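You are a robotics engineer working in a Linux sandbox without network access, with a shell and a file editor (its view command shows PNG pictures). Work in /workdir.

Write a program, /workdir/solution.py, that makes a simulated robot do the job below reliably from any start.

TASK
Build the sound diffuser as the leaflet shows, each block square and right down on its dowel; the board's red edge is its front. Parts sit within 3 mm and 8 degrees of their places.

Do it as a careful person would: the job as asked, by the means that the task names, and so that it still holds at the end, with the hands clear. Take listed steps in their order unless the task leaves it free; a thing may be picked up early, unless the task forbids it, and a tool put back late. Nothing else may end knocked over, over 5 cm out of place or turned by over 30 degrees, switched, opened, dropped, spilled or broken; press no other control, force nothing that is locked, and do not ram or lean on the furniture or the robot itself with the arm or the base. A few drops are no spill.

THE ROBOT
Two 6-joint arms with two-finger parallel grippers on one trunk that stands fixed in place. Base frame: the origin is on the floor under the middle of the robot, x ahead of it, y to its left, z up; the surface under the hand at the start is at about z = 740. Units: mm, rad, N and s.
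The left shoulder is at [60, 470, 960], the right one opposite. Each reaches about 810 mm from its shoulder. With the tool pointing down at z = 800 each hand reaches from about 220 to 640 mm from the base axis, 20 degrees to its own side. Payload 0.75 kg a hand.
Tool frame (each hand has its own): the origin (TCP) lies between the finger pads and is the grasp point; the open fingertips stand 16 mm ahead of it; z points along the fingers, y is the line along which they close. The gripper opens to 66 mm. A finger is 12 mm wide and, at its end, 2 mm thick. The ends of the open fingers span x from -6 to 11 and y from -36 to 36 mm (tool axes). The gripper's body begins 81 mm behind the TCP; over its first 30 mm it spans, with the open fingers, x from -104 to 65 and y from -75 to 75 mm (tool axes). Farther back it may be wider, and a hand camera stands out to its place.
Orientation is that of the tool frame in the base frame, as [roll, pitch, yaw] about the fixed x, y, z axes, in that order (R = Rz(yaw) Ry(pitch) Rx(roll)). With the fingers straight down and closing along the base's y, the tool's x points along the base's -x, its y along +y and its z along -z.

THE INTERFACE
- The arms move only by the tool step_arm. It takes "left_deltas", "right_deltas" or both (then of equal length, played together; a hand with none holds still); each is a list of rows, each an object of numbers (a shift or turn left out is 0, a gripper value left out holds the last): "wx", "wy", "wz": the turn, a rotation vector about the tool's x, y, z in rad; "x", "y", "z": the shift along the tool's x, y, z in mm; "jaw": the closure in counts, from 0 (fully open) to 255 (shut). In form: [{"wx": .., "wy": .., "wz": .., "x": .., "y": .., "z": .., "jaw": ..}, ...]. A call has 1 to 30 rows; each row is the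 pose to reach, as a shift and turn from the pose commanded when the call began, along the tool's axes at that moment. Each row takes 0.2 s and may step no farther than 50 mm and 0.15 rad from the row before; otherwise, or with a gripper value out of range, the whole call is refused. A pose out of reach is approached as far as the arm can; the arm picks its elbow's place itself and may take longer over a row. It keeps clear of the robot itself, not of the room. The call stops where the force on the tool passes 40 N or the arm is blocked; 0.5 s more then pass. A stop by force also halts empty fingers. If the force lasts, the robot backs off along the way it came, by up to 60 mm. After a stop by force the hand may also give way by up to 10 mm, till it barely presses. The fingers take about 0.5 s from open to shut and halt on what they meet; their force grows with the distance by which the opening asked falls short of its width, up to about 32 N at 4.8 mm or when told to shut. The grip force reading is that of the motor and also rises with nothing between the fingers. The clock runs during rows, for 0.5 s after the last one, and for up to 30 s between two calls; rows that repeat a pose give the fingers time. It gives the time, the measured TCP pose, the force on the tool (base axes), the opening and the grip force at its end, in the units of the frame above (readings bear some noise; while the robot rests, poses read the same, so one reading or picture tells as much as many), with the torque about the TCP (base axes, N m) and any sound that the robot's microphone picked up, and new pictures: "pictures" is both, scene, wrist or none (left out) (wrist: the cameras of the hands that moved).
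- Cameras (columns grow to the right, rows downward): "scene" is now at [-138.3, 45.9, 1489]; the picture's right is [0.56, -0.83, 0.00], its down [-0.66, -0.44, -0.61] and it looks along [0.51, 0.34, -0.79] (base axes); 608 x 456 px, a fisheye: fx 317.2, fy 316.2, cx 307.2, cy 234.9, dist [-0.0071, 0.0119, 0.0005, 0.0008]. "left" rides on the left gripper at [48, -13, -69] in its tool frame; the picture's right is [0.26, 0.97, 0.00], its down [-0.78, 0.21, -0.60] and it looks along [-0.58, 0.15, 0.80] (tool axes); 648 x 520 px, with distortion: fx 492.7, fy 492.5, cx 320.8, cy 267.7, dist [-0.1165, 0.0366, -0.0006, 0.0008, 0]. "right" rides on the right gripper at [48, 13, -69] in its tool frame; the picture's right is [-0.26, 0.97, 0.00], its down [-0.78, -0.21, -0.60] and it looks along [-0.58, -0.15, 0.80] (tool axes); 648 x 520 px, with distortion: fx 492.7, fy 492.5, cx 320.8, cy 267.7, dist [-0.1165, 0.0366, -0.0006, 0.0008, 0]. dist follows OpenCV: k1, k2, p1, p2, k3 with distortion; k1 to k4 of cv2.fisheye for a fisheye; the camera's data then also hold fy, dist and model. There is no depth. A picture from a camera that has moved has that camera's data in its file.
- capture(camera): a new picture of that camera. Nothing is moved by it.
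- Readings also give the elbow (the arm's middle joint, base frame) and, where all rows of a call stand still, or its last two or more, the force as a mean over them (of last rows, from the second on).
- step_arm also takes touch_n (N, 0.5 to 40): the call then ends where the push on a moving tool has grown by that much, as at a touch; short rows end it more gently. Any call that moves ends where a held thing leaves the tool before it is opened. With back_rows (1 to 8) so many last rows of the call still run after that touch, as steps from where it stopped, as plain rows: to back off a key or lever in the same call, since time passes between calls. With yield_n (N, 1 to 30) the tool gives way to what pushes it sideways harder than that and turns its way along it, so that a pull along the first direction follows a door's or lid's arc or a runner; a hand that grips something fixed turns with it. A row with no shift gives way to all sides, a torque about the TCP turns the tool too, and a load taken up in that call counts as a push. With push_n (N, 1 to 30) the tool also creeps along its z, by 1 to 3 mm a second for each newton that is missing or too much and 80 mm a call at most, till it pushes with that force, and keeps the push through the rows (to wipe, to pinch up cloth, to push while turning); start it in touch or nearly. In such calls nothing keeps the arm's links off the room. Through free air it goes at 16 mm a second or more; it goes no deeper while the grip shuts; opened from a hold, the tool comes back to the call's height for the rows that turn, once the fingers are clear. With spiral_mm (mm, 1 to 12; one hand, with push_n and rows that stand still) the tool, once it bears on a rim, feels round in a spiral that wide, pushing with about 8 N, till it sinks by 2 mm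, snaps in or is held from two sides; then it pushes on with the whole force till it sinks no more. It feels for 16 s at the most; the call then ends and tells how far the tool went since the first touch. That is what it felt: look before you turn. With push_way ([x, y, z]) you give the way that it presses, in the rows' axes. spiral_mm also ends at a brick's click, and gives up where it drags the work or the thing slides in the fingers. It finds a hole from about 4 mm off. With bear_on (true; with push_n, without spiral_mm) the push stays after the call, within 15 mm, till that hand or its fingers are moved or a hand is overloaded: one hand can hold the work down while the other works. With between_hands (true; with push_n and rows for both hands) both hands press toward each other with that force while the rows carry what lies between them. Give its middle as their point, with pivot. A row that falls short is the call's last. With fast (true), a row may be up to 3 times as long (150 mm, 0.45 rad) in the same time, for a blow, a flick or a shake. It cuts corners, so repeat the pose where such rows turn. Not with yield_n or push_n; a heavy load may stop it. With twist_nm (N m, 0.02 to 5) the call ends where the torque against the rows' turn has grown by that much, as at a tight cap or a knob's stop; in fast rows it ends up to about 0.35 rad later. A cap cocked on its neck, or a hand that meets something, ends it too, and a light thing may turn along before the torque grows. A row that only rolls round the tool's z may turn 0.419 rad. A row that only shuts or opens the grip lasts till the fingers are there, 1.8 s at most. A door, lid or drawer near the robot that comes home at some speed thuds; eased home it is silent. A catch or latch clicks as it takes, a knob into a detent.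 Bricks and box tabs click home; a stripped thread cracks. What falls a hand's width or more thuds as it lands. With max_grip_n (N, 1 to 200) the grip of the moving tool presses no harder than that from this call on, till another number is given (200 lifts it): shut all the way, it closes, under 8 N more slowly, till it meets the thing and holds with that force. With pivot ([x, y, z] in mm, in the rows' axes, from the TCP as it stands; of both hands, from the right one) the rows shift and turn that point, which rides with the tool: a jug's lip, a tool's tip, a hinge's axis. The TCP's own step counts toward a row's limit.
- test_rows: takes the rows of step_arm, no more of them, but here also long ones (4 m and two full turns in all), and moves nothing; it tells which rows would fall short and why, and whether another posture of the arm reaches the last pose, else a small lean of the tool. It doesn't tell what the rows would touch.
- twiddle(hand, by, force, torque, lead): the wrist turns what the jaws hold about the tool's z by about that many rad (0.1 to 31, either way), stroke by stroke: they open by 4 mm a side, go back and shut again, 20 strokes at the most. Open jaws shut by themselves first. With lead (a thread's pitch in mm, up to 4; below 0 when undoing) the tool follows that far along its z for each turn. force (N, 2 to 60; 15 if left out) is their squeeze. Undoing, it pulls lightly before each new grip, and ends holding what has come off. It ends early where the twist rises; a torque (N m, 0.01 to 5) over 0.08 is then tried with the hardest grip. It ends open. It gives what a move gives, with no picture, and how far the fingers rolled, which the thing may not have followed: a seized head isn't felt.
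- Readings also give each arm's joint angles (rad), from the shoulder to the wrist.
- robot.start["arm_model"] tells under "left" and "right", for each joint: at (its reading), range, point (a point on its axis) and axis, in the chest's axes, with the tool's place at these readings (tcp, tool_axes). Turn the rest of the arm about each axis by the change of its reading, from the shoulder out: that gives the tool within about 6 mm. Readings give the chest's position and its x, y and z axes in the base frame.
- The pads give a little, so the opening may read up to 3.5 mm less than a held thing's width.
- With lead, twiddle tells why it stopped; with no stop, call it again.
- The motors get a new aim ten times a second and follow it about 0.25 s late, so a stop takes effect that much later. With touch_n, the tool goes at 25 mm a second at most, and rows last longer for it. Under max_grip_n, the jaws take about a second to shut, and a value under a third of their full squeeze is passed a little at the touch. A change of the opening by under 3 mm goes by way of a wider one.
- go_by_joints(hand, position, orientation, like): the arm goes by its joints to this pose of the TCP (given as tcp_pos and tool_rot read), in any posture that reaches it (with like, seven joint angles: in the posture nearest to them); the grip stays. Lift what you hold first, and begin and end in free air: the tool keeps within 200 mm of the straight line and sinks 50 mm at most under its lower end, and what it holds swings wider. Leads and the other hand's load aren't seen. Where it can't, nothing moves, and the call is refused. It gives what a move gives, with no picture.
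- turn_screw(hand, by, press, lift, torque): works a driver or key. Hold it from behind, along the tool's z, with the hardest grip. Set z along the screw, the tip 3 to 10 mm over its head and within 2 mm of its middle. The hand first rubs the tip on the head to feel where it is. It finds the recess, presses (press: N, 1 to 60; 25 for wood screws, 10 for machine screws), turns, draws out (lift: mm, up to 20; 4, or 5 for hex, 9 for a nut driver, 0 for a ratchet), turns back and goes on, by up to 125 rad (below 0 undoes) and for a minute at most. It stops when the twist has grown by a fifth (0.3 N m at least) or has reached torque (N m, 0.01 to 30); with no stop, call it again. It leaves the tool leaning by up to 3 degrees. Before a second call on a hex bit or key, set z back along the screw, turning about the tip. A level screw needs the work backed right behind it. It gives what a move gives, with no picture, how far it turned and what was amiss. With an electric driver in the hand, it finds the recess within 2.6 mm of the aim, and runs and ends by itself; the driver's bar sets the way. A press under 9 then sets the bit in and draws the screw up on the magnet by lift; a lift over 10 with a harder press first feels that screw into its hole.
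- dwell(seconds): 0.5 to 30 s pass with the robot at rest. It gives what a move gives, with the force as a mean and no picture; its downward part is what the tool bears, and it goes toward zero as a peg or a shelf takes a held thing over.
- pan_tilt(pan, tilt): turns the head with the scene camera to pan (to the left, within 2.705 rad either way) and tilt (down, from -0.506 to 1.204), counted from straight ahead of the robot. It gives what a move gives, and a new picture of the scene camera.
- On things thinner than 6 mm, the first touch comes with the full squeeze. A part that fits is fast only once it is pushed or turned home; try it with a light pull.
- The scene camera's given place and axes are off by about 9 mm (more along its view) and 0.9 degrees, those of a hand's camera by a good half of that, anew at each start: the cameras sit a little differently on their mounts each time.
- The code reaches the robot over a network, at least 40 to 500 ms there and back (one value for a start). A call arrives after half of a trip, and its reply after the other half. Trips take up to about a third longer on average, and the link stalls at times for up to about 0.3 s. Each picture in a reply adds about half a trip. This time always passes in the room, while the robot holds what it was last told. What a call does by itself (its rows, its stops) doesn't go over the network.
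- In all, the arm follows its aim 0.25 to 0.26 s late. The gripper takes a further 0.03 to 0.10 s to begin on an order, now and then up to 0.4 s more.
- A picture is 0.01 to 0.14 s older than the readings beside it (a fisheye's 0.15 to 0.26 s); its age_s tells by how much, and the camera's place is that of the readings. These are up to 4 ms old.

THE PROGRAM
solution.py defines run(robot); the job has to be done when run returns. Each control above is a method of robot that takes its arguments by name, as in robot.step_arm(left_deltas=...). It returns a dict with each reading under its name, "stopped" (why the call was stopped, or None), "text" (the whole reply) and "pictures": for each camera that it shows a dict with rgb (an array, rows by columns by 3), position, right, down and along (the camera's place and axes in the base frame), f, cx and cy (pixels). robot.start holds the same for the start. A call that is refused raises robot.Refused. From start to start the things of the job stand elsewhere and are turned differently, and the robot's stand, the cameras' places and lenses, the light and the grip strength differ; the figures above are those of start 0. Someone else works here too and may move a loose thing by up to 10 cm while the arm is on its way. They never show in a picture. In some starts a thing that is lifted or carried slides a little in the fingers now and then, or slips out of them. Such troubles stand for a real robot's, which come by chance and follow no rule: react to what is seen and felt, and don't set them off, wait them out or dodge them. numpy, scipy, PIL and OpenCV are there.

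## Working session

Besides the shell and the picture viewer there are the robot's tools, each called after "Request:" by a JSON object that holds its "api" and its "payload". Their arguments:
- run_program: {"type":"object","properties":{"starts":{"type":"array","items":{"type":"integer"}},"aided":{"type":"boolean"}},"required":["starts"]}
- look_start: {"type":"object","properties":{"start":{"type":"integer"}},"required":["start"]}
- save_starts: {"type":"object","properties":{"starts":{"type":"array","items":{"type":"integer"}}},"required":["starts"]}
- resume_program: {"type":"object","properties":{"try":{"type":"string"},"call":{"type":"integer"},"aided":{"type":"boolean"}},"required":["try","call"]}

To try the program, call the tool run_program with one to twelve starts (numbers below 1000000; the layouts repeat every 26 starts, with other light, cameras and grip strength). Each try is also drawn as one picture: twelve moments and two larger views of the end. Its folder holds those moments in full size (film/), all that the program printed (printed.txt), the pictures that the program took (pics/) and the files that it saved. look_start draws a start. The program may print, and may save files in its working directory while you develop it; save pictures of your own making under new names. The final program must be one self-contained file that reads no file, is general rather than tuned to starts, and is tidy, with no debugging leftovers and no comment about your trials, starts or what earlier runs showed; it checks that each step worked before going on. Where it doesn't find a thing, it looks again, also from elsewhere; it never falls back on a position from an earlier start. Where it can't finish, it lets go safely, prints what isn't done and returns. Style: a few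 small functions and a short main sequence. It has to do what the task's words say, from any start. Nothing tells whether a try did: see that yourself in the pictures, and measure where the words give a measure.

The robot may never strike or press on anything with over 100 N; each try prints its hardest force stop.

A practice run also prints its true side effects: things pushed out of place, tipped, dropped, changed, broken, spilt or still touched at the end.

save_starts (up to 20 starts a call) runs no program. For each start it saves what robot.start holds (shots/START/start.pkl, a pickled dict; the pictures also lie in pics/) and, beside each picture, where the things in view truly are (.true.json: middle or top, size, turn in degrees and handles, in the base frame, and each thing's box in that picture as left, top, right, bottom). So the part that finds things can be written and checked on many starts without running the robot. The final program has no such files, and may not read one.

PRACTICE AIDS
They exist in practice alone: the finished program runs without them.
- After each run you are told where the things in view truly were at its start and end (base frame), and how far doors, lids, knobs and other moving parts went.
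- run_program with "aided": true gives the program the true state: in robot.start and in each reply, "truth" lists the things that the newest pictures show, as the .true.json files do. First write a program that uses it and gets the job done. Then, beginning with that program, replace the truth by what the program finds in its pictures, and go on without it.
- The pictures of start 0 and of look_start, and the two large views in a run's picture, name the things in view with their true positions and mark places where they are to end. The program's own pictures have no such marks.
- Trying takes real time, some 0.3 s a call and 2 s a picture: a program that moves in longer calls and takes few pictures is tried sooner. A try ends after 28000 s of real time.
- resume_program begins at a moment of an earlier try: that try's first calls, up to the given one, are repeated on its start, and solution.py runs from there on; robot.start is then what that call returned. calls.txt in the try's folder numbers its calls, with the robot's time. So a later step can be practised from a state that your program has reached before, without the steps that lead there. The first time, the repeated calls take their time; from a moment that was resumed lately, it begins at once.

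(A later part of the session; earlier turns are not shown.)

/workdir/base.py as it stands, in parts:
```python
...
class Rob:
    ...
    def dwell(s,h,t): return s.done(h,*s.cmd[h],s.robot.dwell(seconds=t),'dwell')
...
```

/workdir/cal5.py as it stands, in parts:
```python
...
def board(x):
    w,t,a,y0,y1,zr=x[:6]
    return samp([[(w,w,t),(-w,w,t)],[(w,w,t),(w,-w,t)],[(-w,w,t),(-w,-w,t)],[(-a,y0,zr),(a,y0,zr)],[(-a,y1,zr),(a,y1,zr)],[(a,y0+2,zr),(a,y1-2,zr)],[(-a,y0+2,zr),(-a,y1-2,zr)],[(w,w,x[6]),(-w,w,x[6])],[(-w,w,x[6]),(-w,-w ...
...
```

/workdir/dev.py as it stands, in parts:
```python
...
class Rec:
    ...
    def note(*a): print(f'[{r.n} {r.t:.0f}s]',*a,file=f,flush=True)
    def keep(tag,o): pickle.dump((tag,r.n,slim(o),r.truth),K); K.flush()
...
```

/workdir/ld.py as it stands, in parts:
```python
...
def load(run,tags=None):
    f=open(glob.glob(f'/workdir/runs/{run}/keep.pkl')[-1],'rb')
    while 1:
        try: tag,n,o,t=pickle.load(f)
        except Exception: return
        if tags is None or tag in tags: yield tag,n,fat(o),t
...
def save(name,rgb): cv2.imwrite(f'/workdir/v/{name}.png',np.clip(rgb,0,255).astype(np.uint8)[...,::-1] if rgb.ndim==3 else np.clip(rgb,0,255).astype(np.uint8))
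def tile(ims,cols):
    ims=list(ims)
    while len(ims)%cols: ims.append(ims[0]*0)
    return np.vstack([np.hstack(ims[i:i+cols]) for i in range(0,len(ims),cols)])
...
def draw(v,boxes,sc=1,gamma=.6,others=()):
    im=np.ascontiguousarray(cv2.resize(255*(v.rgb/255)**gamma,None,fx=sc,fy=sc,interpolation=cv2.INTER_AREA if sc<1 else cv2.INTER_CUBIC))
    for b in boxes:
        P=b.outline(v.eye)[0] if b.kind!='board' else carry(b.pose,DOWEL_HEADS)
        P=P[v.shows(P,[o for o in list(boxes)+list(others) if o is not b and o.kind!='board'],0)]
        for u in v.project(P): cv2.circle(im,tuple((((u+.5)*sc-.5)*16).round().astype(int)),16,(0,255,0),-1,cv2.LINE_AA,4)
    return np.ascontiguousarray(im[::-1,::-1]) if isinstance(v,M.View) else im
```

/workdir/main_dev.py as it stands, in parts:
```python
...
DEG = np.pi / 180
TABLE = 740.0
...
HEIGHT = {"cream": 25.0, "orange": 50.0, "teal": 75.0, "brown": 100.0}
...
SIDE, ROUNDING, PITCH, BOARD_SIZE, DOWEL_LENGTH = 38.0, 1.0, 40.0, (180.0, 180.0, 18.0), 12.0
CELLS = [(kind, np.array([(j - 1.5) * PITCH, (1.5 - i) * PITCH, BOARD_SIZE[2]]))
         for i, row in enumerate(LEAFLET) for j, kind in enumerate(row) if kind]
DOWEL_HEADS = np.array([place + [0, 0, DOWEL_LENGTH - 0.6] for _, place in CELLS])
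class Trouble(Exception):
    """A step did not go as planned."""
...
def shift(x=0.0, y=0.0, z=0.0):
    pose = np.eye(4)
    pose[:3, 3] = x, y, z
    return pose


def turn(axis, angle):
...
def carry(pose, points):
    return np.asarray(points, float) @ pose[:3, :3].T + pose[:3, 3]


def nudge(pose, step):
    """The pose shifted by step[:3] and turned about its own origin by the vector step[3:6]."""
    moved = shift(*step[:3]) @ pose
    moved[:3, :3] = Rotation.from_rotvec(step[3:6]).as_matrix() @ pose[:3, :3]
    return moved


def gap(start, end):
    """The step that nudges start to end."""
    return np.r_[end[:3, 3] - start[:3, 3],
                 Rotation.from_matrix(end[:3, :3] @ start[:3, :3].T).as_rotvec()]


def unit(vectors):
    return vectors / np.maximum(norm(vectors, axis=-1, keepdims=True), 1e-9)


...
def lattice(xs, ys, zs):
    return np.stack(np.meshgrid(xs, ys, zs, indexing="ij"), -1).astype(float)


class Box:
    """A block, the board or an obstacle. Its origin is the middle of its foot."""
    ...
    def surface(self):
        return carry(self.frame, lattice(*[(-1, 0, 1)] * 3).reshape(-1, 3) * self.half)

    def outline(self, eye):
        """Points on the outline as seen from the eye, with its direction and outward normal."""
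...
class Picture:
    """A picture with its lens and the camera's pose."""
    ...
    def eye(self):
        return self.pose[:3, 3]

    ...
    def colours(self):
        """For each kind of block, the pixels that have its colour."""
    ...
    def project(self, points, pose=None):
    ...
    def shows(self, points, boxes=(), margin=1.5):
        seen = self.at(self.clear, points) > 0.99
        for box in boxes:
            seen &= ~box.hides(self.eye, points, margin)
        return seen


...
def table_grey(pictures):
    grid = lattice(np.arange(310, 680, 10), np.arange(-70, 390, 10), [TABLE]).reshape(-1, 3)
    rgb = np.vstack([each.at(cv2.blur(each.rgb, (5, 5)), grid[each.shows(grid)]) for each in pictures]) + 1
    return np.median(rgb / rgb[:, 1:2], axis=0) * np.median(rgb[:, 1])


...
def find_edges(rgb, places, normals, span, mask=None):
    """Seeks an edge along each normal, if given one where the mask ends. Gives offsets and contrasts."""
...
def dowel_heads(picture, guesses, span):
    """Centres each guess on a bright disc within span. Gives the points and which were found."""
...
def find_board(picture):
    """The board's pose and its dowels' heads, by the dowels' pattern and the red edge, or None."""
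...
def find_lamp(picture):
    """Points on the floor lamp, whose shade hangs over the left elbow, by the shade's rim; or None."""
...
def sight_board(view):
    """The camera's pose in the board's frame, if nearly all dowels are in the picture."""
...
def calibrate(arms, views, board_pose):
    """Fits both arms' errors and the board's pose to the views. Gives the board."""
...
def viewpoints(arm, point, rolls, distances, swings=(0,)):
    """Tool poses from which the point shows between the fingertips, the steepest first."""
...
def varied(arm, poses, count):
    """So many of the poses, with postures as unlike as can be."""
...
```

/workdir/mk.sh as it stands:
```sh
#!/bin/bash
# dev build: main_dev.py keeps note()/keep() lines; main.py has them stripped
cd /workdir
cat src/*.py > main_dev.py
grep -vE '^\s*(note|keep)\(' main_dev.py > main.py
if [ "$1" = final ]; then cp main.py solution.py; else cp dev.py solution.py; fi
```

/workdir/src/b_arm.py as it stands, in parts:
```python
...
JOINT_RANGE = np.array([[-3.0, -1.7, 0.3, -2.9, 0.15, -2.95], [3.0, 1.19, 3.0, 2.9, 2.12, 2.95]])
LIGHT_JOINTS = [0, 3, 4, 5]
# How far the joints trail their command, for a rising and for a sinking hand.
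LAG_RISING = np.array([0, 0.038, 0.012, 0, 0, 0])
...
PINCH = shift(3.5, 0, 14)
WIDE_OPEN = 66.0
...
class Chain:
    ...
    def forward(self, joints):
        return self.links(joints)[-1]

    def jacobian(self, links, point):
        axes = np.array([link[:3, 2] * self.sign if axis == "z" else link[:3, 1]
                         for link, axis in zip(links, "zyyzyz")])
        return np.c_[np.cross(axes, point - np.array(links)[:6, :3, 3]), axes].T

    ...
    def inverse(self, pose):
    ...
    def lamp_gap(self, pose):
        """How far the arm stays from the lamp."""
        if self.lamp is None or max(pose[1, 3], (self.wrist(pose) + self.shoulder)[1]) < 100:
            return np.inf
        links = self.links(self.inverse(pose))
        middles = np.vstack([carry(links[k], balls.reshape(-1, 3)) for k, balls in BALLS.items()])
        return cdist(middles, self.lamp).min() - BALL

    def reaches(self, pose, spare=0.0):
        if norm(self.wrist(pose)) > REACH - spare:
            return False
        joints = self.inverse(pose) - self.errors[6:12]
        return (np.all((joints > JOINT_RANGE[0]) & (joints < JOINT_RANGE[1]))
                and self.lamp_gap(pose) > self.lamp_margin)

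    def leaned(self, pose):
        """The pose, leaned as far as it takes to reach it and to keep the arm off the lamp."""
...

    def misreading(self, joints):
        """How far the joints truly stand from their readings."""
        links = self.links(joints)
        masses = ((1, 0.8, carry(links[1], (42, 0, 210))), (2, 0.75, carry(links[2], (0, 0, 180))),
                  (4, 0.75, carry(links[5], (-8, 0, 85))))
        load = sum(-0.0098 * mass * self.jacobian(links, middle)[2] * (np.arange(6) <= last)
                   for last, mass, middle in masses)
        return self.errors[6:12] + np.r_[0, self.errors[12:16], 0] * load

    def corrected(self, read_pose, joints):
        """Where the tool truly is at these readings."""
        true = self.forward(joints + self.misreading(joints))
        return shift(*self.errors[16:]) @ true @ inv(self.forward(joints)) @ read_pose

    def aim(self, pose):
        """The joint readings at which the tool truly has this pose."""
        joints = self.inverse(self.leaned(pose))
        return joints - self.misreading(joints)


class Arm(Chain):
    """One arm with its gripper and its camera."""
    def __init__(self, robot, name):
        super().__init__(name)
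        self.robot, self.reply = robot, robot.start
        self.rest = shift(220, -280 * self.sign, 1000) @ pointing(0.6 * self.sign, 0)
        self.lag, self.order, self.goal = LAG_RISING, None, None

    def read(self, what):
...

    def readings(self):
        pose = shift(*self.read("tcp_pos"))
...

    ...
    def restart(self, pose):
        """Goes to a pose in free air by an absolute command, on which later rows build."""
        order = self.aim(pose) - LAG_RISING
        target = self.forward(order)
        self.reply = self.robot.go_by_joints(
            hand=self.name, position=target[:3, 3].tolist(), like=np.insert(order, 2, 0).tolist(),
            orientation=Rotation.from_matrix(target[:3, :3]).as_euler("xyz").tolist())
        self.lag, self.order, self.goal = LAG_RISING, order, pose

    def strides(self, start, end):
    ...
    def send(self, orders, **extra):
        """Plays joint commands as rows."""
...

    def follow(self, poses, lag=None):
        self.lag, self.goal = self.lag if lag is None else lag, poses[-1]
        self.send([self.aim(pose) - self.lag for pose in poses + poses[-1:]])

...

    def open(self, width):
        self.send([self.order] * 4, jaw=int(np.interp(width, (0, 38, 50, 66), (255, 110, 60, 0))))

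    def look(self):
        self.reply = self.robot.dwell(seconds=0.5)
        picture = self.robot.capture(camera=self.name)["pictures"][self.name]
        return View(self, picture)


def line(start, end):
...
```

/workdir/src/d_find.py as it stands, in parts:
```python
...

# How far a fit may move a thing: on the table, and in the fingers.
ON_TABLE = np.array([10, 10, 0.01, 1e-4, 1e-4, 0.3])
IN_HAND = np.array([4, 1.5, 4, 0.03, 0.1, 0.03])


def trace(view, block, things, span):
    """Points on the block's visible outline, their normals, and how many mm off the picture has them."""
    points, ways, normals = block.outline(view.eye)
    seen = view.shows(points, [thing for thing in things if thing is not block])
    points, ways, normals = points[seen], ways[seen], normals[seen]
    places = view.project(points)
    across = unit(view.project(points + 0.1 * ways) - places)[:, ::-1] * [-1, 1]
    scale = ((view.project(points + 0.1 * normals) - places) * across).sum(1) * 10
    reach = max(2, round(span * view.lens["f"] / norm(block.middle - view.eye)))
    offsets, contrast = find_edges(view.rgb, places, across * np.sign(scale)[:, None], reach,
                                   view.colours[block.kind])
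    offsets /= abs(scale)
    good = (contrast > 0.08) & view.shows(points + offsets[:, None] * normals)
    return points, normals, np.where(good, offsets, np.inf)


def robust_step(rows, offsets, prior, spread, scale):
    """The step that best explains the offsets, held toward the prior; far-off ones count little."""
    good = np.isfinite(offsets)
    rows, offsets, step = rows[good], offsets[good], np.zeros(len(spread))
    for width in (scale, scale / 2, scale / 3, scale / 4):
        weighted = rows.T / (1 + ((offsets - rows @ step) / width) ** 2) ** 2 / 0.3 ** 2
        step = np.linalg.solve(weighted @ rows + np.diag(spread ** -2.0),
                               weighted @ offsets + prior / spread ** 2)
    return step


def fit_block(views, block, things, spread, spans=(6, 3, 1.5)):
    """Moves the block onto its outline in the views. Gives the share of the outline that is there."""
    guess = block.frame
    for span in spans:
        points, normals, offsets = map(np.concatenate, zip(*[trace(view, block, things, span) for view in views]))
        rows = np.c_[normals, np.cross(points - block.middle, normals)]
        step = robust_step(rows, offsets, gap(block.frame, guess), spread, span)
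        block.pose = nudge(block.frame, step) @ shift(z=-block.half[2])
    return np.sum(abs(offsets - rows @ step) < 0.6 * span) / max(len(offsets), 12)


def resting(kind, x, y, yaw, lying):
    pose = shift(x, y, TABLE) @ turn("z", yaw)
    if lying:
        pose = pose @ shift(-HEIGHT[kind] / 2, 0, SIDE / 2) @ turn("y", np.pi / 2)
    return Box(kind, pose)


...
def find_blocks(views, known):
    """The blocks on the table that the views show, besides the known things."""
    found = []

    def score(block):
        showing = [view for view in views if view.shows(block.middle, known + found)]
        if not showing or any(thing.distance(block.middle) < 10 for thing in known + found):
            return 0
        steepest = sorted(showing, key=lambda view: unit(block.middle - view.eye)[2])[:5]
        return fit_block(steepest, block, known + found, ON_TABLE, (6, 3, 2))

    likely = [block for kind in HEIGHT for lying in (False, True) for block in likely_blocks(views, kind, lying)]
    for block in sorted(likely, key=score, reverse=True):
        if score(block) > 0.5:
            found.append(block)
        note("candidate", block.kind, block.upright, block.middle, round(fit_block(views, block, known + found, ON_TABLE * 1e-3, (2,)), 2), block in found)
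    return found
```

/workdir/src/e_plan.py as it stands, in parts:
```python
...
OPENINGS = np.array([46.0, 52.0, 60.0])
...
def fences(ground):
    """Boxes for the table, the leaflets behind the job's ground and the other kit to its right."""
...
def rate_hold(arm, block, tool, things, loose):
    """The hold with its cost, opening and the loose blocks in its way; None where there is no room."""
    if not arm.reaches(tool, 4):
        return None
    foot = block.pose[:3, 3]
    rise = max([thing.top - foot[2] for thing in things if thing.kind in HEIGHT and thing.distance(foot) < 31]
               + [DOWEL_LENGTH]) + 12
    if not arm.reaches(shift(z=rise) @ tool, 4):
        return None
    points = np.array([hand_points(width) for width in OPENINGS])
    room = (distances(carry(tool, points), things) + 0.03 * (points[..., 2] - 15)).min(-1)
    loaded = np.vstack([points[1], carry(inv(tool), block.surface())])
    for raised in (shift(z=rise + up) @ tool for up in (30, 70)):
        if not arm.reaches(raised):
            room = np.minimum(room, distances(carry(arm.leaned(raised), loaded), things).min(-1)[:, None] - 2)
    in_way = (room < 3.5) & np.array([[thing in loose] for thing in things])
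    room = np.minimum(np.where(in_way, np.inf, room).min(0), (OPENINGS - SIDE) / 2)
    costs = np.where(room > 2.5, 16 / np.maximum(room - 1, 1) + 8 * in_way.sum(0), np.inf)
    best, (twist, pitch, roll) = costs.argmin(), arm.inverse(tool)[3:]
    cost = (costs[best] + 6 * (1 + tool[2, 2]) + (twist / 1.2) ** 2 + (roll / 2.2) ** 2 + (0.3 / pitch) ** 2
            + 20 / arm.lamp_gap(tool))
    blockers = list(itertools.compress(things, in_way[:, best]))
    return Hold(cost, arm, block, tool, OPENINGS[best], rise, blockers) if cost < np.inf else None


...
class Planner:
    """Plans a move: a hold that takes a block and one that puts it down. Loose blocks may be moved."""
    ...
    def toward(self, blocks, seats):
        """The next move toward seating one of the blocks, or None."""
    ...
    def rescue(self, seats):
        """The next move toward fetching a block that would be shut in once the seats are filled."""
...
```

View /workdir/v/a.png

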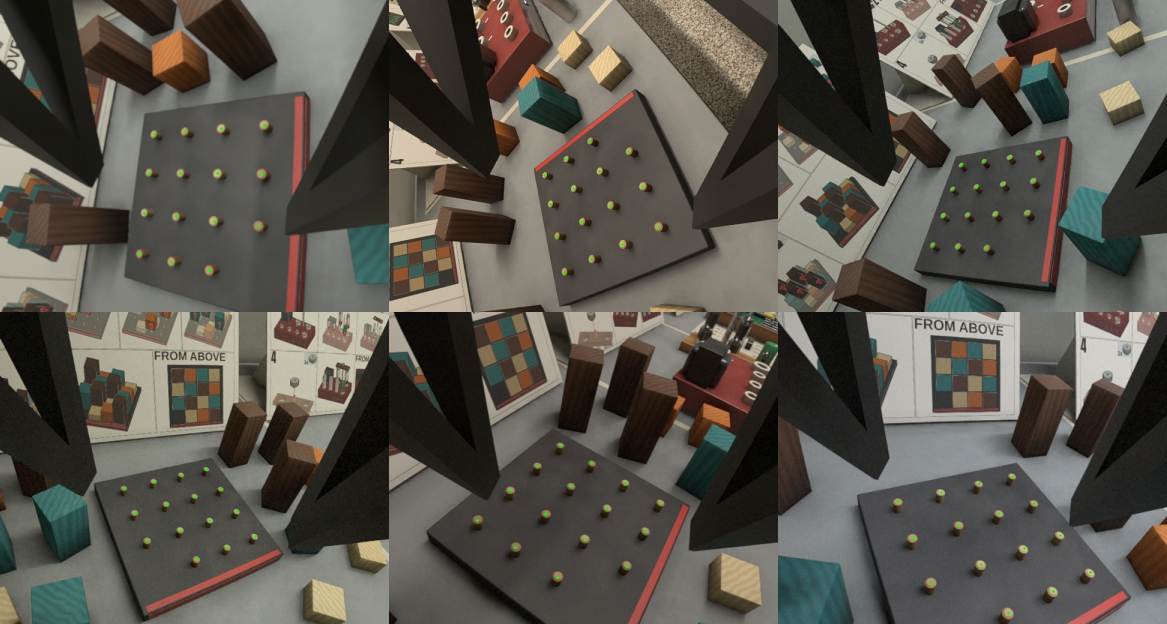

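```bash
cd /workdir && python3 - <<'EOF'
s=open('src/b_arm.py').read()
a=s.index('LIGHT_JOINTS'); b=s.index('PINCH = ')
s=s[:a]+'''# How far the joints trail their command: for each N m of weight, and by friction.
DROOP = np.array([0, 2.8, 2.0, 6.0, 6.0, 0]) / 1000
FRICTION = np.array([3, 16, 6, 2, 3, 2]) / 1000
RUN_UP = np.array([6, 20, 17, 14, 19, 10]) / 1000
'''+s[b:]
a=s.index('    def misreading(self'); b=s.index('    def corrected(self')
s=s[:a]+'''    def weight(self, joints):
        """The torque of the arm's own weight on each joint."""
        links = self.links(joints)
        masses = ((1, 0.8, carry(links[1], (42, 0, 210))), (2, 0.75, carry(links[2], (0, 0, 180))),
                  (4, 0.75, carry(links[5], (-8, 0, 85))))
        return sum(-0.0098 * mass * self.jacobian(links, middle)[2] * (np.arange(6) <= last)
                   for last, mass, middle in masses)

    def misreading(self, joints):
        """How far the joints truly stand from their readings."""
        return self.errors[6:12] + np.r_[0, self.errors[12:16], 0] * self.weight(joints)

'''+s[b:]
s=s.replace('''        self.lag, self.order, self.goal = LAG_RISING, None, None
''','''        self.order = self.goal = self.joints = self.load = None
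        self.way, self.trim = np.zeros(6), np.zeros(6)
''')
s=s.replace('''        order = self.aim(pose) - LAG_RISING
        target''','''        joints = self.aim(pose)
        order = joints - DROOP * self.weight(joints)
        target''').replace('''        self.lag, self.order, self.goal = LAG_RISING, order, pose
''','''        self.order, self.goal, self.joints = order, pose, joints
''')
a=s.index('    def follow(self'); b=s.index('    def open(self')
s=s[:a]+'''    def drive(self, postures):
        """Moves through the postures, with commands that make up for weight and friction."""
        orders = []
        for joints in postures + postures[-1:]:
            self.way, self.joints = np.clip(self.way + (joints - self.joints) / 0.002, -1, 1), joints
            orders.append(joints + FRICTION * self.way - DROOP * self.weight(joints) + self.trim)
        self.send(orders)
        keep("lag", (self.name, self.joints, self.way, self.order, self.readings()[1], self.load is not None))

    def follow(self, poses):
        self.goal = poses[-1]
        self.drive([self.aim(pose) for pose in poses])

    def travel(self, pose, height):
        """Rises to the height, crosses over and comes down to the pose."""
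        ends = [shift(z=max(0, height - end[2, 3])) @ end for end in (self.goal, pose)]
        joints = np.linspace(*[self.inverse(self.leaned(end)) for end in ends], 12)[1:-1]
        across = [shift(*self.errors[16:]) @ self.forward(each) for each in joints]
        across = [shift(z=max(0, height - each[2, 3])) @ each for each in across]
        self.follow(line(self.goal, ends[0]) + ends[:1] + across + ends[1:] + line(ends[1], pose))
        self.trim = np.zeros(6)

    def miss(self, pose, tip):
        """How far the point tip of the tool is from where the pose would have it."""
        return carry(self.pose, tip) - carry(pose, tip)

    def settle(self, pose, tip, tolerance):
        """Comes up to the pose as if to sink on from it, again and again, till the tip is in place."""
        self.goal, joints = pose, self.aim(pose)
        run_up = RUN_UP * np.where(self.aim(shift(z=-8) @ pose) - joints < -0.001, -1, 1)
        run_up[1] = RUN_UP[1]
        for attempt in range(10):
            self.drive([joints - part * run_up for part in (1, 1, 0.5, 0)])
            miss = self.miss(pose, tip)
            note("  settle", miss, gap(pose, self.pose)[3:] / DEG)
            if norm(miss / [1, 1, 3]) < tolerance * (1 + attempt / 8):
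                return
            self.trim -= np.clip(self.inverse(self.pose) - self.inverse(pose), -0.02, 0.02) / (1 + attempt / 2)
        raise Trouble(f"the {self.name} hand does not come to its place")

'''+s[b:]
s=s.replace('''    def look(self):
        self.reply = self.robot.dwell(seconds=0.5)
        picture = self.robot.capture(camera=self.name)["pictures"][self.name]
''','''    def look(self):
        self.reply = self.robot.dwell(seconds=0.5)
        picture = self.robot.capture(camera=self.name)["pictures"][self.name]
''')
open('src/b_arm.py','w').write(s)

s=open('src/d_find.py').read()
a=s.index('def trace('); b=s.index('def robust_step(')
s=s[:a]+'''def trace(view, box, things, span):
    """Points on the box's visible outline, their normals, and how many mm off the picture has them."""
    points, ways, normals = box.outline(view.eye)
    seen = view.shows(points, [thing for thing in things if thing is not box])
    points, ways, normals = points[seen], ways[seen], normals[seen]
    places = view.project(points)
    across = unit(view.project(points + 0.1 * ways) - places)[:, ::-1] * [-1, 1]
    scale = ((view.project(points + 0.1 * normals) - places) * across).sum(1) * 10
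    reach = max(2, round(span * view.lens["f"] / norm(box.middle - view.eye)))
    offsets, contrast = find_edges(view.rgb, places, across * np.sign(scale)[:, None], reach,
                                   view.colours.get(box.kind))
    offsets /= abs(scale)
    good = (contrast > 0.08) & view.shows(points + offsets[:, None] * normals)
    return points, normals, np.where(good, offsets, np.inf)


def trace_dowels(view, board, things, span):
    """The like for the heads of the board's bare dowels; each counts as several points."""
    heads = carry(board.pose, DOWEL_HEADS)
    seen = view.shows(heads[:, None] + lattice((-5, 5), (-5, 5), [0]).reshape(-1, 3), things).all(1)
    found, good = dowel_heads(view, heads, span)
    offsets = np.where(good[:, None], found - heads, np.inf)[seen, :2]
    return np.repeat(heads[seen], 12, 0), np.tile(np.eye(3)[:2], (6 * seen.sum(), 1)), np.tile(offsets, 6).ravel()


'''+s[b:]
a=s.index('def fit_block('); b=s.index('def resting(')
s=s[:a]+'''def fit(views, boxes, things, spread, spans=(6, 3, 1.5), axes=np.eye(3)):
    """Moves the boxes, all as one, onto their outlines in the views. Gives the share that is there."""
    guess, axes = boxes[0].frame, np.kron(np.eye(2), axes)
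    for span in spans:
        traces = [trace(view, box, things, span) for view in views for box in boxes]
        traces += [trace_dowels(view, boxes[0], things, span) for view in views if boxes[0].kind == "board"]
        points, normals, offsets = map(np.concatenate, zip(*traces))
        frame, rows = boxes[0].frame, np.c_[normals, np.cross(points - boxes[0].middle, normals)] @ axes
        step = robust_step(rows, offsets, gap(frame, guess) @ axes, spread, span)
        for box in boxes:
            box.pose = nudge(frame, axes @ step) @ inv(frame) @ box.pose
    return np.sum(abs(offsets - rows @ step) < 0.6 * span) / max(len(offsets), 12)


'''+s[b:]
s=s.replace("fit_block(steepest, block,","fit(steepest, [block],").replace("round(fit_block(views, block, known + found, ON_TABLE * 1e-3, (2,)), 2), ","")
s=s.replace('''# How far a fit may move a thing: on the table, and in the fingers.
ON_TABLE = np.array([10, 10, 0.01, 1e-4, 1e-4, 0.3])
''','''# How far a fit may move a thing, in mm and rad.
ON_TABLE = np.array([10, 10, 0.01, 1e-4, 1e-4, 0.3])
UNTOUCHED = np.array([0.25, 0.25, 0.01, 1e-4, 1e-4, 0.001])
ON_DOWEL = np.array([0.01, 0.01, 0.01, 1e-4, 1e-4, 0.05])
''')
open('src/d_find.py','w').write(s)

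s=open('src/e_plan.py').read()
s=s.replace('''    if not arm.reaches(shift(z=rise) @ tool, 4):
        return None
''','''    if not arm.reaches(shift(z=rise) @ tool, 4):
        return None
    stretched = arm.inverse(shift(z=rise - 8) @ tool)[1] - arm.inverse(shift(z=rise) @ tool)[1] < 0.002
    skew = np.arccos(min(1, abs(tool[:3, 1] @ block.pose[:3, :3]).max()))
    breadth = (SIDE + 10 * np.sin(skew)) / np.cos(skew)
''').replace("(OPENINGS - SIDE) / 2)","(OPENINGS - breadth) / 2)").replace("+ 20 / arm.lamp_gap(tool))","+ 20 / arm.lamp_gap(tool) + 2.5 * stretched)")
open('src/e_plan.py','w').write(s)
EOF
cat > src/f_job.py <<'EOF'
# ---------------------------------------------------------------- keeping track

SURVEY = {"left": ((360, 310), (360, 130), (540, 40), (660, 150), (650, 340), (510, 320)),
          "right": ((340, -90), (370, 30), (510, -10), (640, 0), (630, -110), (490, -100))}


class Job:
    """The two arms, and what is known of the things on the table."""

    def __init__(self, robot):
        self.robot, self.arms = robot, [Arm(robot, "left"), Arm(robot, "right")]
        self.board = self.ground = None
        self.loose, self.seats, self.seated = [], [], []

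    @property
    def parts(self):
        return [self.board] + self.loose + self.seated

    def planner(self):
        return Planner(self.arms, self.parts + fences(self.ground), self.loose, self.ground)

    def travel(self, arm, pose):
        """Takes the hand and its load to the pose, over everything; the other arm makes way first."""
        top = max([TABLE + 100] + [block.top for block in self.loose + self.seated]) + 15
        for other in self.arms:
            if other is not arm and other.goal is not other.rest:
                other.travel(other.rest, top + 40)
        hang = -(arm.load.surface() @ np.c_[arm.goal[2, :3], pose[2, :3], [0, 0, -1]]).min() if arm.load else 0
        arm.travel(pose, top + max(hang, 40))

    def view(self, arm, point, distances=(170, 220), rolls=(0, -35, 35)):
        """A picture of the point from above, or None if the arm cannot take one."""
        for pose in itertools.islice(viewpoints(arm, point, rolls, distances, (0, 45, 90)), 1):
            self.travel(arm, pose)
            return arm.look()
        return None

    def track_board(self, view, spread, spans, others=()):
        """Moves the board, its blocks and its seats to where the view has them. Gives the share seen."""
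        before = self.board.pose
        share = fit([view], [self.board] + self.seated, self.parts + list(others), spread, spans)
        for seat in self.seats:
            seat.pose = self.board.pose @ inv(before) @ seat.pose
        note("  board", round(share, 2), gap(before, self.board.pose)[[0, 1, 5]] / [1, 1, DEG])
        return share


def get_bearings(job):
    """Finds the board and the lamp, calibrates both arms and finds the blocks."""
    for arm in job.arms:
        arm.restart(arm.rest)
    scene = Picture(job.robot.pan_tilt(pan=0.3, tilt=0.75)["pictures"]["scene"])
    found = find_board(scene)
    keep("scene", scene)
    middle, views = carry(found[0], (0, 0, 25)), []
    job.arms[0].lamp = find_lamp(scene)
    for arm in job.arms[::-1]:
        poses = viewpoints(arm, middle, range(-120, 121, 30), (170, 220, 280), range(-60, 61, 30))
        for pose in varied(arm, list(poses), 9):
            job.travel(arm, pose)
            views.append(arm.look())
        for (x, y), roll in itertools.product(SURVEY[arm.name], (-35, 35)):
            views += filter(None, [job.view(arm, np.array([x, y, TABLE + 40]), (260, 210), [roll])])
        arm.grey = table_grey([view for view in views if view.arm is arm])
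    for view in views:
        view.sight = sight_board(view)
    job.board = calibrate(job.arms, views, found[0])
    job.seats = [Box(kind, job.board.pose @ shift(*place)) for kind, place in CELLS]
    job.loose = find_blocks(views, [job.board])
    job.ground = np.vstack([part.surface() for part in job.parts])[:, :2]
    job.arms[0].lamp_margin = 25.0
    keep("survey", (job.arms, views, job.board))
    note("found", len(job.loose))


# ---------------------------------------------------------------- handling

def take(job, hold):
    """Checks where the block is, grips it and lifts it."""
    arm, block = hold.arm, hold.block
    grip = inv(hold.tool) @ block.pose
    view = job.view(arm, block.middle)
    if view:
        share = fit([view], [block], job.parts, ON_TABLE)
        keep("pre", (view, block, job.parts))
        note("  pre", round(share, 2), gap(hold.tool @ grip, block.pose)[[0, 1, 5]] / [1, 1, DEG])
        if share < 0.5:
            raise Trouble(f"a {block.kind} block is not where it was")
    arm.open(hold.width)
    tool = block.pose @ inv(grip)
    job.travel(arm, shift(z=hold.rise + 10) @ tool)
    arm.settle(shift(z=hold.rise) @ tool, PINCH[:3, 3], 1.2)
    view, seen = arm.look(), Box(block.kind, block.pose)
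    share = fit([view], [seen], [part for part in job.parts if part is not block], ON_TABLE)
    keep("hover", (view, seen, job.parts))
    note("  hover", round(share, 2), gap(block.pose, seen.pose)[[0, 1, 5]] / [1, 1, DEG])
    arm.follow(line(arm.goal, tool))
    note("  down", arm.miss(tool, PINCH[:3, 3]))
    if norm(arm.miss(tool, PINCH[:3, 3])) > 7:
        raise Trouble("the fingers met something")
    arm.open(0)
    note("  width", arm.read("width"))
    if not SIDE - 4 < arm.read("width") < SIDE + 9:
        raise Trouble(f"the fingers missed a {block.kind} block")
    job.loose.remove(block)
    arm.load = Box(block.kind, grip)
    arm.follow(line(tool, shift(z=hold.rise) @ tool))
    check_load(arm)


def check_load(arm):
    """Looks how the block sits in the fingers. Gives the picture and the block as it hangs."""
    view, tool = arm.look(), arm.pose
    if view.width < SIDE - 6:
        raise Trouble(f"a {arm.load.kind} block slipped out")
    block = Box(arm.load.kind, tool @ arm.load.pose)
    share = fit([view], [block], [], IN_HAND, (6, 3, 1.5, 1), tool[:3, :3])
    keep("load", (view, block))
    note("  load", round(share, 2), view.width, gap(arm.load.pose, inv(tool) @ block.pose) / np.repeat([1, DEG], 3))
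    if share < 0.5:
        raise Trouble(f"a {arm.load.kind} block sits askew in the fingers")
    arm.load.pose = inv(tool) @ block.pose
    return view, block


def tool_for(hold):
    """The pose of the tool that puts its load, as it truly sits, in the hold's place."""
    return min((hold.block.pose @ turn("z", quarter * np.pi / 2) @ inv(hold.arm.load.pose) for quarter in range(4)),
               key=lambda tool: norm(gap(tool, hold.tool)[3:]))


def lower(arm, tool, rise, stride):
    """Sinks the load to its place and presses lightly. Tells whether it came right down."""
    foot = arm.load.pose[:3, 3]
    for height in np.linspace(rise, 0, int(rise / stride) + 2)[1:]:
        arm.follow([shift(z=height) @ tool])
        note("  lower", round(height), arm.miss(arm.goal, foot), arm.read("ft_force"))
        if arm.miss(arm.goal, foot)[2] > 5.5:
            return False
    arm.drive([arm.joints + [0, 0.012, 0, 0, 0, 0]])
    note("  press", arm.miss(tool, foot), arm.read("ft_force"))
    return arm.miss(tool, foot)[2] < 2


def put(job, hold):
    """Sets the load down in the hold's place, on the table or on its dowel, and lets go."""
    arm, on_board = hold.arm, hold.block in job.seats
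    job.travel(arm, shift(z=hold.rise + 10) @ tool_for(hold))
    for _ in range(4):
        view, block = check_load(arm)
        if on_board:
            job.track_board(view, UNTOUCHED, (3, 1.5), [block])
            keep("over", (view, job.parts + [block]))
        tool = tool_for(hold)
        arm.settle(shift(z=hold.rise - 5) @ tool, arm.load.pose[:3, 3], 0.6 if on_board else 2.5)
        if lower(arm, tool, hold.rise - 5, 8):
            break
        arm.follow(line(arm.goal, shift(z=hold.rise + 10) @ tool))
    else:
        raise Trouble(f"a {hold.block.kind} block does not go down")
    arm.open(min(hold.width, 50))
    arm.load = None
    arm.follow(line(tool, shift(z=hold.rise) @ tool))
    if not on_board:
        job.loose.append(hold.block)
        return
    job.seats.remove(hold.block)
    job.seated.append(hold.block)
    arm.open(WIDE_OPEN)
    view = job.view(arm, job.board.middle, (260, 210))
    job.track_board(view, ON_TABLE, (6, 3, 1.5))
    share = fit([view], [hold.block], job.parts, ON_DOWEL, (3, 1.5))
    keep("after", (view, job.parts))
    note("  seated", round(share, 2), round(gap(job.board.pose, hold.block.pose)[5] / DEG, 1))


EOF
cat > src/z_main.py <<'EOF'
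def run(robot):
    job = Job(robot)
    get_bearings(job)
    far = lambda b: norm(b.middle - job.arms[0].shoulder)
    for kind in HEIGHT:
        first = True
        while seats := [seat for seat in job.seats if seat.kind == kind]:
            free = [a for a in seats if not any(norm(a.middle - b.middle) < 60 and far(b) > far(a) for b in seats)]
            move = first and job.planner().rescue(seats)
            first = bool(move)
            move = move or job.planner().toward([b for b in job.loose if b.kind == kind], free)
            note("MOVE", move[0].block.kind, move[0].arm.name, [(h.block.middle.round(), round(np.arccos(-h.tool[2, 2]) / DEG), round(h.cost, 1).item(), h.width.item()) for h in move], move[1].block in job.seats)
            take(job, move[0])
            put(job, move[1])
    job.travel(job.arms[0], job.arms[0].rest)
EOF
./mk.sh; python3 -c "import main_dev"
```

```text
(no output)
```

Request:
{"api": "run_program", "payload": {"starts": [3,5,10], "aided": true}}

```text
start 3: the program ran to its end; ended at 462 s after 190 calls; force stops 0; side effects: df block3 is still touched; picture: runs/016_start3/film.png
truly, at the start (base frame, mm): dowelled board middle [512.0, 137.0, 755.0], turned -90.0 degrees; short cream block middle [358.0, 242.0, 752.0], turned -98.0 degrees; short cream block middle [302.0, 47.0, 752.0], turned -102.0 degrees; short cream block middle [354.0, -75.0, 752.0], turned -70.0 degrees; short cream block middle [287.0, 316.0, 752.0], turned -119.0 degrees; teal block middle [364.0, 157.0, 777.0], turned -80.0 degrees; teal block middle [305.0, 108.0, 777.0], turned -92.0 degrees; orange block middle [548.0, 0.0, 765.0], turned -78.0 degrees; teal block middle [548.0, 350.0, 777.0], turned -95.0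 degrees; teal block middle [419.0, 264.0, 777.0], turned -80.0 degrees; tall brown block middle [477.0, -4.0, 790.0], turned -68.0 degrees; orange block middle [429.0, -124.0, 765.0], turned -57.0 degrees; orange block middle [492.0, 293.0, 765.0], turned 176.0 degrees; tall brown block middle [640.0, 177.0, 790.0], turned -84.0 degrees; tall brown block middle [614.0, -9.0, 790.0], turned -69.0 degrees; tall brown block middle [607.0, -88.0, 790.0], turned -91.0 degrees
truly, at the end (base frame, mm): dowelled board middle [508.0, 137.0, 755.0], turned -92.0 degrees; short cream block middle [358.0, 242.0, 752.0], turned -98.0 degrees; short cream block middle [490.0, 118.0, 795.0], turned 0.0 degrees; short cream block middle [354.0, -75.0, 752.0], turned -70.0 degrees; short cream block middle [287.0, 316.0, 752.0], turned -119.0 degrees; teal block middle [364.0, 157.0, 777.0], turned -80.0 degrees; teal block middle [305.0, 108.0, 777.0], turned -92.0 degrees; orange block middle [548.0, 0.0, 765.0], turned -78.0 degrees; teal block middle [548.0, 350.0, 777.0], turned -95.0 degrees; teal block middle [419.0, 264.0, 777.0], turned -80.0 degrees; tall brown block middle [477.0, -4.0, 790.0], turned -68.0 degrees; orange block middle [429.0, -124.0, 765.0], turned -57.0 degrees; orange block middle [492.0, 293.0, 765.0], turned 176.0 degrees; tall brown block middle [640.0, 177.0, 790.0], turned -84.0 degrees; tall brown block middle [614.0, -9.0, 790.0], turned -69.0 degrees; tall brown block middle [607.0, -88.0, 790.0], turned -91.0 degrees
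CRASH n put
    raise Trouble(f"a {hold.block.kind} block does not go down")
main_dev.Trouble: a cream block does not go down

start 5: the program ran to its end; ended at 678 s after 326 calls; force stops 0; side effects: df block11 is still touched; picture: runs/016_start5/film.png
truly, at the start (base frame, mm): dowelled board middle [384.0, 172.0, 755.0], turned -6.0 degrees; short cream block middle [363.0, 317.0, 752.0], turned -116.0 degrees; short cream block middle [300.0, 34.0, 752.0], turned -89.0 degrees; short cream block middle [330.0, -49.0, 752.0], turned -90.0 degrees; short cream block middle [396.0, 397.0, 752.0], turned -96.0 degrees; teal block middle [433.0, 324.0, 777.0], turned -91.0 degrees; teal block middle [387.0, 33.0, 777.0], turned -96.0 degrees; orange block middle [398.0, -29.0, 765.0], turned -82.0 degrees; teal block middle [483.0, 387.0, 777.0], turned -96.0 degrees; teal block middle [614.0, 289.0, 777.0], turned -111.0 degrees; tall brown block middle [569.0, 110.0, 790.0], turned -131.0 degrees; orange block middle [515.0, -26.0, 765.0], turned -85.0 degrees; orange block middle [545.0, 351.0, 765.0], turned -86.0 degrees; tall brown block middle [540.0, 260.0, 790.0], turned -66.0 degrees; tall brown block middle [573.0, 36.0, 790.0], turned -112.0 degrees; tall brown block middle [609.0, -130.0, 790.0], turned 142.0 degrees
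truly, at the end (base frame, mm): dowelled board middle [379.0, 170.0, 755.0], turned -6.0 degrees; short cream block middle [397.0, 148.0, 770.0], turned -6.0 degrees; short cream block middle [321.0, 196.0, 770.0], turned -95.0 degrees; teal block middle [321.0, -15.0, 803.0], turned -61.0 degrees; teal block middle [387.0, 33.0, 777.0], turned -96.0 degrees; orange block middle [398.0, -29.0, 765.0], turned -82.0 degrees; teal block middle [483.0, 387.0, 777.0], turned -96.0 degrees; teal block middle [614.0, 289.0, 777.0], turned -111.0 degrees; tall brown block middle [569.0, 110.0, 790.0], turned -131.0 degrees; orange block middle [515.0, -26.0, 765.0], turned -85.0 degrees; orange block middle [545.0, 351.0, 765.0], turned -86.0 degrees; tall brown block middle [540.0, 260.0, 790.0], turned -66.0 degrees; tall brown block middle [573.0, 36.0, 790.0], turned -112.0 degrees; tall brown block middle [609.0, -130.0, 790.0], turned 142.0 degrees; valve shield middle [310.0, -140.0, 773.0], turned 90.0 degrees; valve shield middle [310.0, -203.0, 773.0], turned 90.0 degrees
CRASH in put
    raise Trouble(f"a {hold.block.kind} block does not go down")
main_dev.Trouble: a teal block does not go down

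start 10: the program ran to its end; ended at 700 s after 329 calls; force stops 0; side effects: df block4 is still touched; picture: runs/016_start10/film.png
truly, at the start (base frame, mm): dowelled board middle [526.0, 124.0, 755.0], turned -87.0 degrees; short cream block middle [386.0, 266.0, 752.0], turned -93.0 degrees; short cream block middle [373.0, 19.0, 752.0], turned 50.0 degrees; short cream block middle [401.0, -91.0, 752.0], turned 54.0 degrees; short cream block middle [473.0, 335.0, 752.0], turned -73.0 degrees; teal block middle [443.0, 275.0, 777.0], turned -93.0 degrees; teal block middle [454.0, -19.0, 777.0], turned -111.0 degrees; orange block middle [470.0, -116.0, 765.0], turned -102.0 degrees; teal block middle [541.0, 337.0, 777.0], turned -84.0 degrees; teal block middle [543.0, 262.0, 777.0], turned 20.0 degrees; tall brown block middle [527.0, -24.0, 790.0], turned -124.0 degrees; orange block middle [551.0, -119.0, 765.0], turned -65.0 degrees; orange block middle [623.0, 347.0, 765.0], turned -79.0 degrees; tall brown block middle [632.0, 280.0, 790.0], turned -124.0 degrees; tall brown block middle [627.0, -7.0, 790.0], turned -86.0 degrees; tall brown block middle [617.0, -85.0, 790.0], turned -85.0 degrees
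truly, at the end (base frame, mm): dowelled board middle [524.0, 124.0, 755.0], turned -87.0 degrees; short cream block middle [463.0, 141.0, 770.0], turned -88.0 degrees; short cream block middle [505.0, 103.0, 770.0], turned 93.0 degrees; short cream block middle [541.0, 184.0, 770.0], turned 92.0 degrees; short cream block middle [589.0, 66.0, 799.0], turned 93.0 degrees; teal block middle [443.0, 275.0, 777.0], turned -93.0 degrees; teal block middle [454.0, -19.0, 777.0], turned -111.0 degrees; orange block middle [470.0, -116.0, 765.0], turned -102.0 degrees; teal block middle [541.0, 337.0, 777.0], turned -84.0 degrees; teal block middle [543.0, 262.0, 777.0], turned 20.0 degrees; tall brown block middle [527.0, -24.0, 790.0], turned -124.0 degrees; orange block middle [551.0, -119.0, 765.0], turned -65.0 degrees; orange block middle [623.0, 347.0, 765.0], turned -79.0 degrees; tall brown block middle [632.0, 280.0, 790.0], turned -124.0 degrees; tall brown block middle [627.0, -7.0, 790.0], turned -86.0 degrees; tall brown block middle [617.0, -85.0, 790.0], turned -85.0 degrees
CRASH n put
    raise Trouble(f"a {hold.block.kind} block does not go down")
main_dev.Trouble: a cream block does not go down
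```

```bash
cd /workdir; grep -v candidate runs/016_start3/out.txt | cut -c1-150 | head -48; echo; grep -v candidate runs/016_start10/out.txt | cut -c1-130 | sed -n 4,75p
```

```text
[3 5s] lamp [ 244.  416. 1311.] 0.48398057
[142 351s] calibrated 21 40 16 [1.19 0.99 1.44 1.17 1.38 0.7 ] 0.09 [-0.1 -0.3 -0.5  0.1  0.1  0.6  0.3 -0.1  0.4 -1.1 -0.3 -0.8  0.1 -0.6 -0.2  0.3 -
[142 351s] found 15
[142 351s] MOVE cream left [(array([303.,  47., 753.]), 0, 1.8, 60.0), (array([494., 115., 770.]), 0, 2.0, 60.0)] True
[146 387s]   pre 0.91 [ 0.68 -0.81 -0.48]
[150 400s]   settle [1.42 0.2  0.03] [-0.06  0.03  0.15]
[151 402s]   settle [-0.89 -0.19  0.95] [-0.23 -0.23 -0.26]
[153 403s]   hover 0.95 [-0.48 -1.7   1.33]
[154 405s]   down [-1.3  -0.51  0.99]
[155 407s]   width 37.0
[158 409s]   load 0.97 37.0 [-0.83  0.12 -1.87  0.3  -0.23 -0.27]
[163 424s]   load 0.77 37.0 [-0.04  0.21 -1.72 -0.25 -8.09 -0.44]
[163 424s]   board 0.99 [ 0.38 -0.01 -0.02]
[164 426s]   settle [ 1.09 -0.24  1.71] [-0.12 -0.41 -0.03]
[165 428s]   settle [-0.27  0.03  0.15] [0.1  0.21 0.25]
[166 429s]   lower 13 [-0.8  -0.16  0.48] [ 2.4 -1.   2.2]
[167 430s]   lower 6 [-0.11 -0.49  5.5 ] [-1.6  2.9  7.8]
[168 431s]   lower 0 [-0.14 -0.78  5.71] [-4.7  4.1  8.2]
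[171 434s]   load 0.93 37.0 [ 0.09 -0.21  1.53  0.06  7.63  0.25]
[171 434s]   board 0.3 [-0.03  1.2  -0.02]
[172 437s]   settle [ 0.35  0.09 -0.63] [-0.09  0.38 -0.02]
[173 438s]   lower 13 [-0.12  0.22 -0.01] [1.2 0.3 6.2]
[174 439s]   lower 6 [ 0.79 -0.69  6.01] [ 1.9 -0.8 14.4]
[177 442s]   load 0.73 37.0 [ 0.15 -0.01  0.08  0.03  0.7   0.01]
[177 442s]   board 0.38 [-1.    0.08  0.03]
[178 444s]   settle [-0.39  0.06 -1.45] [-0.02  0.23  0.05]
[179 446s]   settle [-0.76  0.62 -1.94] [0.27 0.   0.04]
[180 448s]   settle [0.06 0.07 0.06] [-0.02  0.22  0.18]
[181 450s]   lower 13 [ 0.09 -0.09  1.48] [-0.7  1.3  2.3]
[182 451s]   lower 6 [ 0.64 -0.89  6.1 ] [-1.4  1.4  8.7]
[185 454s]   load 0.74 37.0 [-0.18  0.22 -1.28 -0.22 -7.02 -0.28]
[185 454s]   board 0.4 [-0.93  0.14  0.03]
[186 456s]   settle [0.08 0.35 1.69] [-0.14 -0.07 -0.25]
[187 458s]   settle [-0.19 -0.11 -1.17] [0.12 0.2  0.42]
[188 459s]   lower 13 [ 0.28 -0.83  0.45] [ 1.4 -0.8  1.5]
[189 460s]   lower 6 [ 0.65 -1.16  6.47] [-1.4  2.1 10.5]
[190 462s] Traceback (most recent call last):
  File "solution.py", line 27, in run
    try: M.run(r)
         ~~~~~^^^
  File "/workdir/main_dev.py", line 1120, in run
    put(job, move[1])
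    ~~~^^^^^^^^^^^^^^
  File "/workdir/main_dev.py", line 1090, in put
    raise Trouble(f"a {hold.block.kind} block does not go down")
main_dev.Trouble: a cream block does not go down

[190 462s] real 313 cpu 31

[150 345s] MOVE cream left [(array([374.,  22., 753.]), 0, 1.7, 60.0), (array([507., 107., 770.]), 0, 1.9, 60.0)] True
[154 381s]   pre 1.0 [ 0.04 -0.59  0.04]
[158 393s]   settle [-0.81 -0.88 -0.63] [-0.02  0.03 -0.04]
[159 395s]   settle [1.37 0.32 2.72] [-0.12 -0.26  0.07]
[160 397s]   settle [ 0.4   0.25 -1.28] [ 0.13  0.12 -0.05]
[162 398s]   hover 1.0 [ 0.3  -0.06  0.67]
[163 400s]   down [-0.41 -0.6   0.09]
[164 401s]   width 37.1
[167 404s]   load 0.83 37.1 [-0.56  0.24 -2.33 -0.13 -0.27 -0.24]
[171 414s]   load 0.67 37.1 [ 0.11 -0.05  5.    0.01  0.26  0.08]
[171 414s]   board 1.0 [-0.23 -0.02 -0.02]
[172 416s]   settle [ 1.39 -1.13  1.65] [-0.13 -0.1  -0.28]
[173 418s]   settle [-2.21  1.4  -3.51] [ 0.36  0.08 -0.06]
[174 420s]   settle [ 0.62 -0.5   2.87] [-0.34 -0.11  0.13]
[175 422s]   settle [-0.02 -0.59  0.2 ] [0.06 0.08 0.01]
[176 423s]   lower 13 [ 0.24 -1.04  0.63] [ 2.1 -0.9  2.4]
[177 424s]   lower 6 [ 0.05 -0.88  4.05] [-7.   5.2  6.2]
[178 425s]   lower 0 [ 0.39 -1.06  1.58] [ 1.4 -0.1  2.2]
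[179 426s]   press [ 0.53 -1.03  0.07] [ 3.6 -2.1 10. ]
[186 440s]   board 0.99 [ 0.54 -0.88  0.01]
[186 440s]   seated 1.0 -0.7
[186 440s] MOVE cream left [(array([384., 269., 753.]), 6, 2.3, 60.0), (array([465., 144., 770.]), 6, 2.2, 60.0)] True
[190 451s]   pre 0.78 [-0.42 -0.44 -0.25]
[194 463s]   settle [-0.04 -0.19 -0.76] [ 0.05 -0.05 -0.14]
[196 464s]   hover 0.88 [-1.09  0.17 -0.37]
[197 466s]   down [-0.15 -0.06 -0.81]
[198 467s]   width 37.1
[201 470s]   load 0.87 37.1 [ 1.05  0.23 -0.82 -0.15  0.88  0.03]
[205 480s]   load 0.67 37.1 [-0.02 -0.03  0.13 -0.02 -0.2  -0.08]
[205 480s]   board 1.0 [-0.49 -0.36 -0.03]
[206 482s]   settle [ 0.76 -1.23  1.26] [-0.13  0.05  0.21]
[207 484s]   settle [-0.17  0.41 -0.57] [-0.02 -0.12 -0.4 ]
[208 485s]   lower 24 [-0.34  0.49 -0.57] [ 1.6 -1.6  1.7]
[209 486s]   lower 16 [-0.21  0.11 -0.79] [ 1.8 -1.2  1.6]
[210 487s]   lower 8 [ 0.08  0.12 -0.12] [ 1.4 -1.1  2.6]
[211 488s]   lower 0 [-0.21  0.03  0.29] [ 1.1 -0.8  6.3]
[212 489s]   press [ 0.23 -0.13 -0.24] [ 1.6 -2.3 16.1]
[219 503s]   board 0.97 [0.43 0.14 0.11]
[219 503s]   seated 0.96 -0.6
[219 503s] MOVE cream left [(array([403., -88., 752.]), 24, 2.6, 60.0), (array([542., 189., 770.]), 24, 5.4, 52.0)] True
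[223 512s]   pre 1.0 [ 0.16 -0.87 -0.08]
[228 527s]   settle [ 0.25 -1.82  2.28] [-0.11 -0.1  -0.24]
[229 529s]   settle [-0.02  0.92 -1.83] [ 0.14 -0.07  0.14]
[231 530s]   hover 0.55 [ 1.21 -0.19  2.64]
[232 532s]   down [-0.44  1.17 -1.26]
[233 533s]   width 37.1
[236 536s]   load 0.6 37.1 [-3.34  0.1  -3.25  0.42 -0.2   0.01]
[240 547s]   load 0.8 37.1 [ 0.12 -0.01 -0.07 -0.05  0.14 -0.07]
[240 547s]   board 1.0 [-0.54  0.24  0.  ]
[241 549s]   settle [-0.47 -1.12  0.43] [-0.11 -0.32  0.01]
[242 551s]   settle [ 0.85  0.12 -0.06] [ 0.14  0.4  -0.05]
[243 553s]   settle [0.01 0.03 0.42] [-0.04 -0.02 -0.07]
[244 554s]   lower 13 [-0.25  0.38 -0.23] [ 1.7 -1.   2.4]
[245 555s]   lower 6 [-0.3   0.19 -0.47] [-0.6  0.   2.5]
[246 556s]   lower 0 [-0.6   0.38 -0.21] [-1.3  0.4  4.3]
[247 557s]   press [-0.09  0.11 -0.31] [-2.4  2.7  8.4]
[254 572s]   board 0.99 [ 0.18 -0.06  0.1 ]
[254 572s]   seated 1.0 0.3
[254 572s] MOVE cream left [(array([470., 341., 753.]), 6, 4.8, 52.0), (array([374.,  54., 752.]), 6, 1.7, 60.0)] False
[258 583s]   pre 1.0 [-0.53 -0.25 -0.31]
[262 595s]   settle [ 0.45 -1.39  0.03] [ 0.   -0.16 -0.12]
[263 597s]   settle [ 0.53  1.03 -0.69] [-0.29  0.17  0.24]
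[265 598s]   hover 0.88 [-0.95  0.04 -0.19]
[266 599s]   down [-0.26  0.52 -0.31]
[267 601s]   width 37.1
[270 603s]   load 0.94 37.1 [ 0.65  0.32  0.13 -0.44  0.03  0.24]
[274 615s]   load 1.0 37.1 [ 0.03  0.03  0.01 -0.13  0.01  0.01]
[275 616s]   settle [ 1.33 -1.36  1.21] [-0.26 -0.27 -0.2 ]
[276 617s]   lower 13 [-0.07 -0.91  0.91] [ 0.1 -1.3  1.8]
[277 618s]   lower 6 [ 0.07 -1.06  1.13] [ 0.3 -0.3  1.2]
[278 619s]   lower 0 [-0.26 -0.99  1.18] [1.3 0.6 5.7]
[279 620s]   press [-0.29 -1.12  1.18] [-2.8  5.1  9.2]
```

```bash
cd /workdir && cat > t1.py <<'EOF'
from ld import *
ims=[]
for s,ns in ((3,(153,158,163)),(10,(171,231,240))):
    for tag,n,o,t in load(f'016_start{s}',('load','hover')):
        if n in ns: ims.append(draw(o[0],[o[1]],0.8,0.7))
save('a',tile(ims,3))
EOF
python3 t1.py
```

```text
(no output)
```

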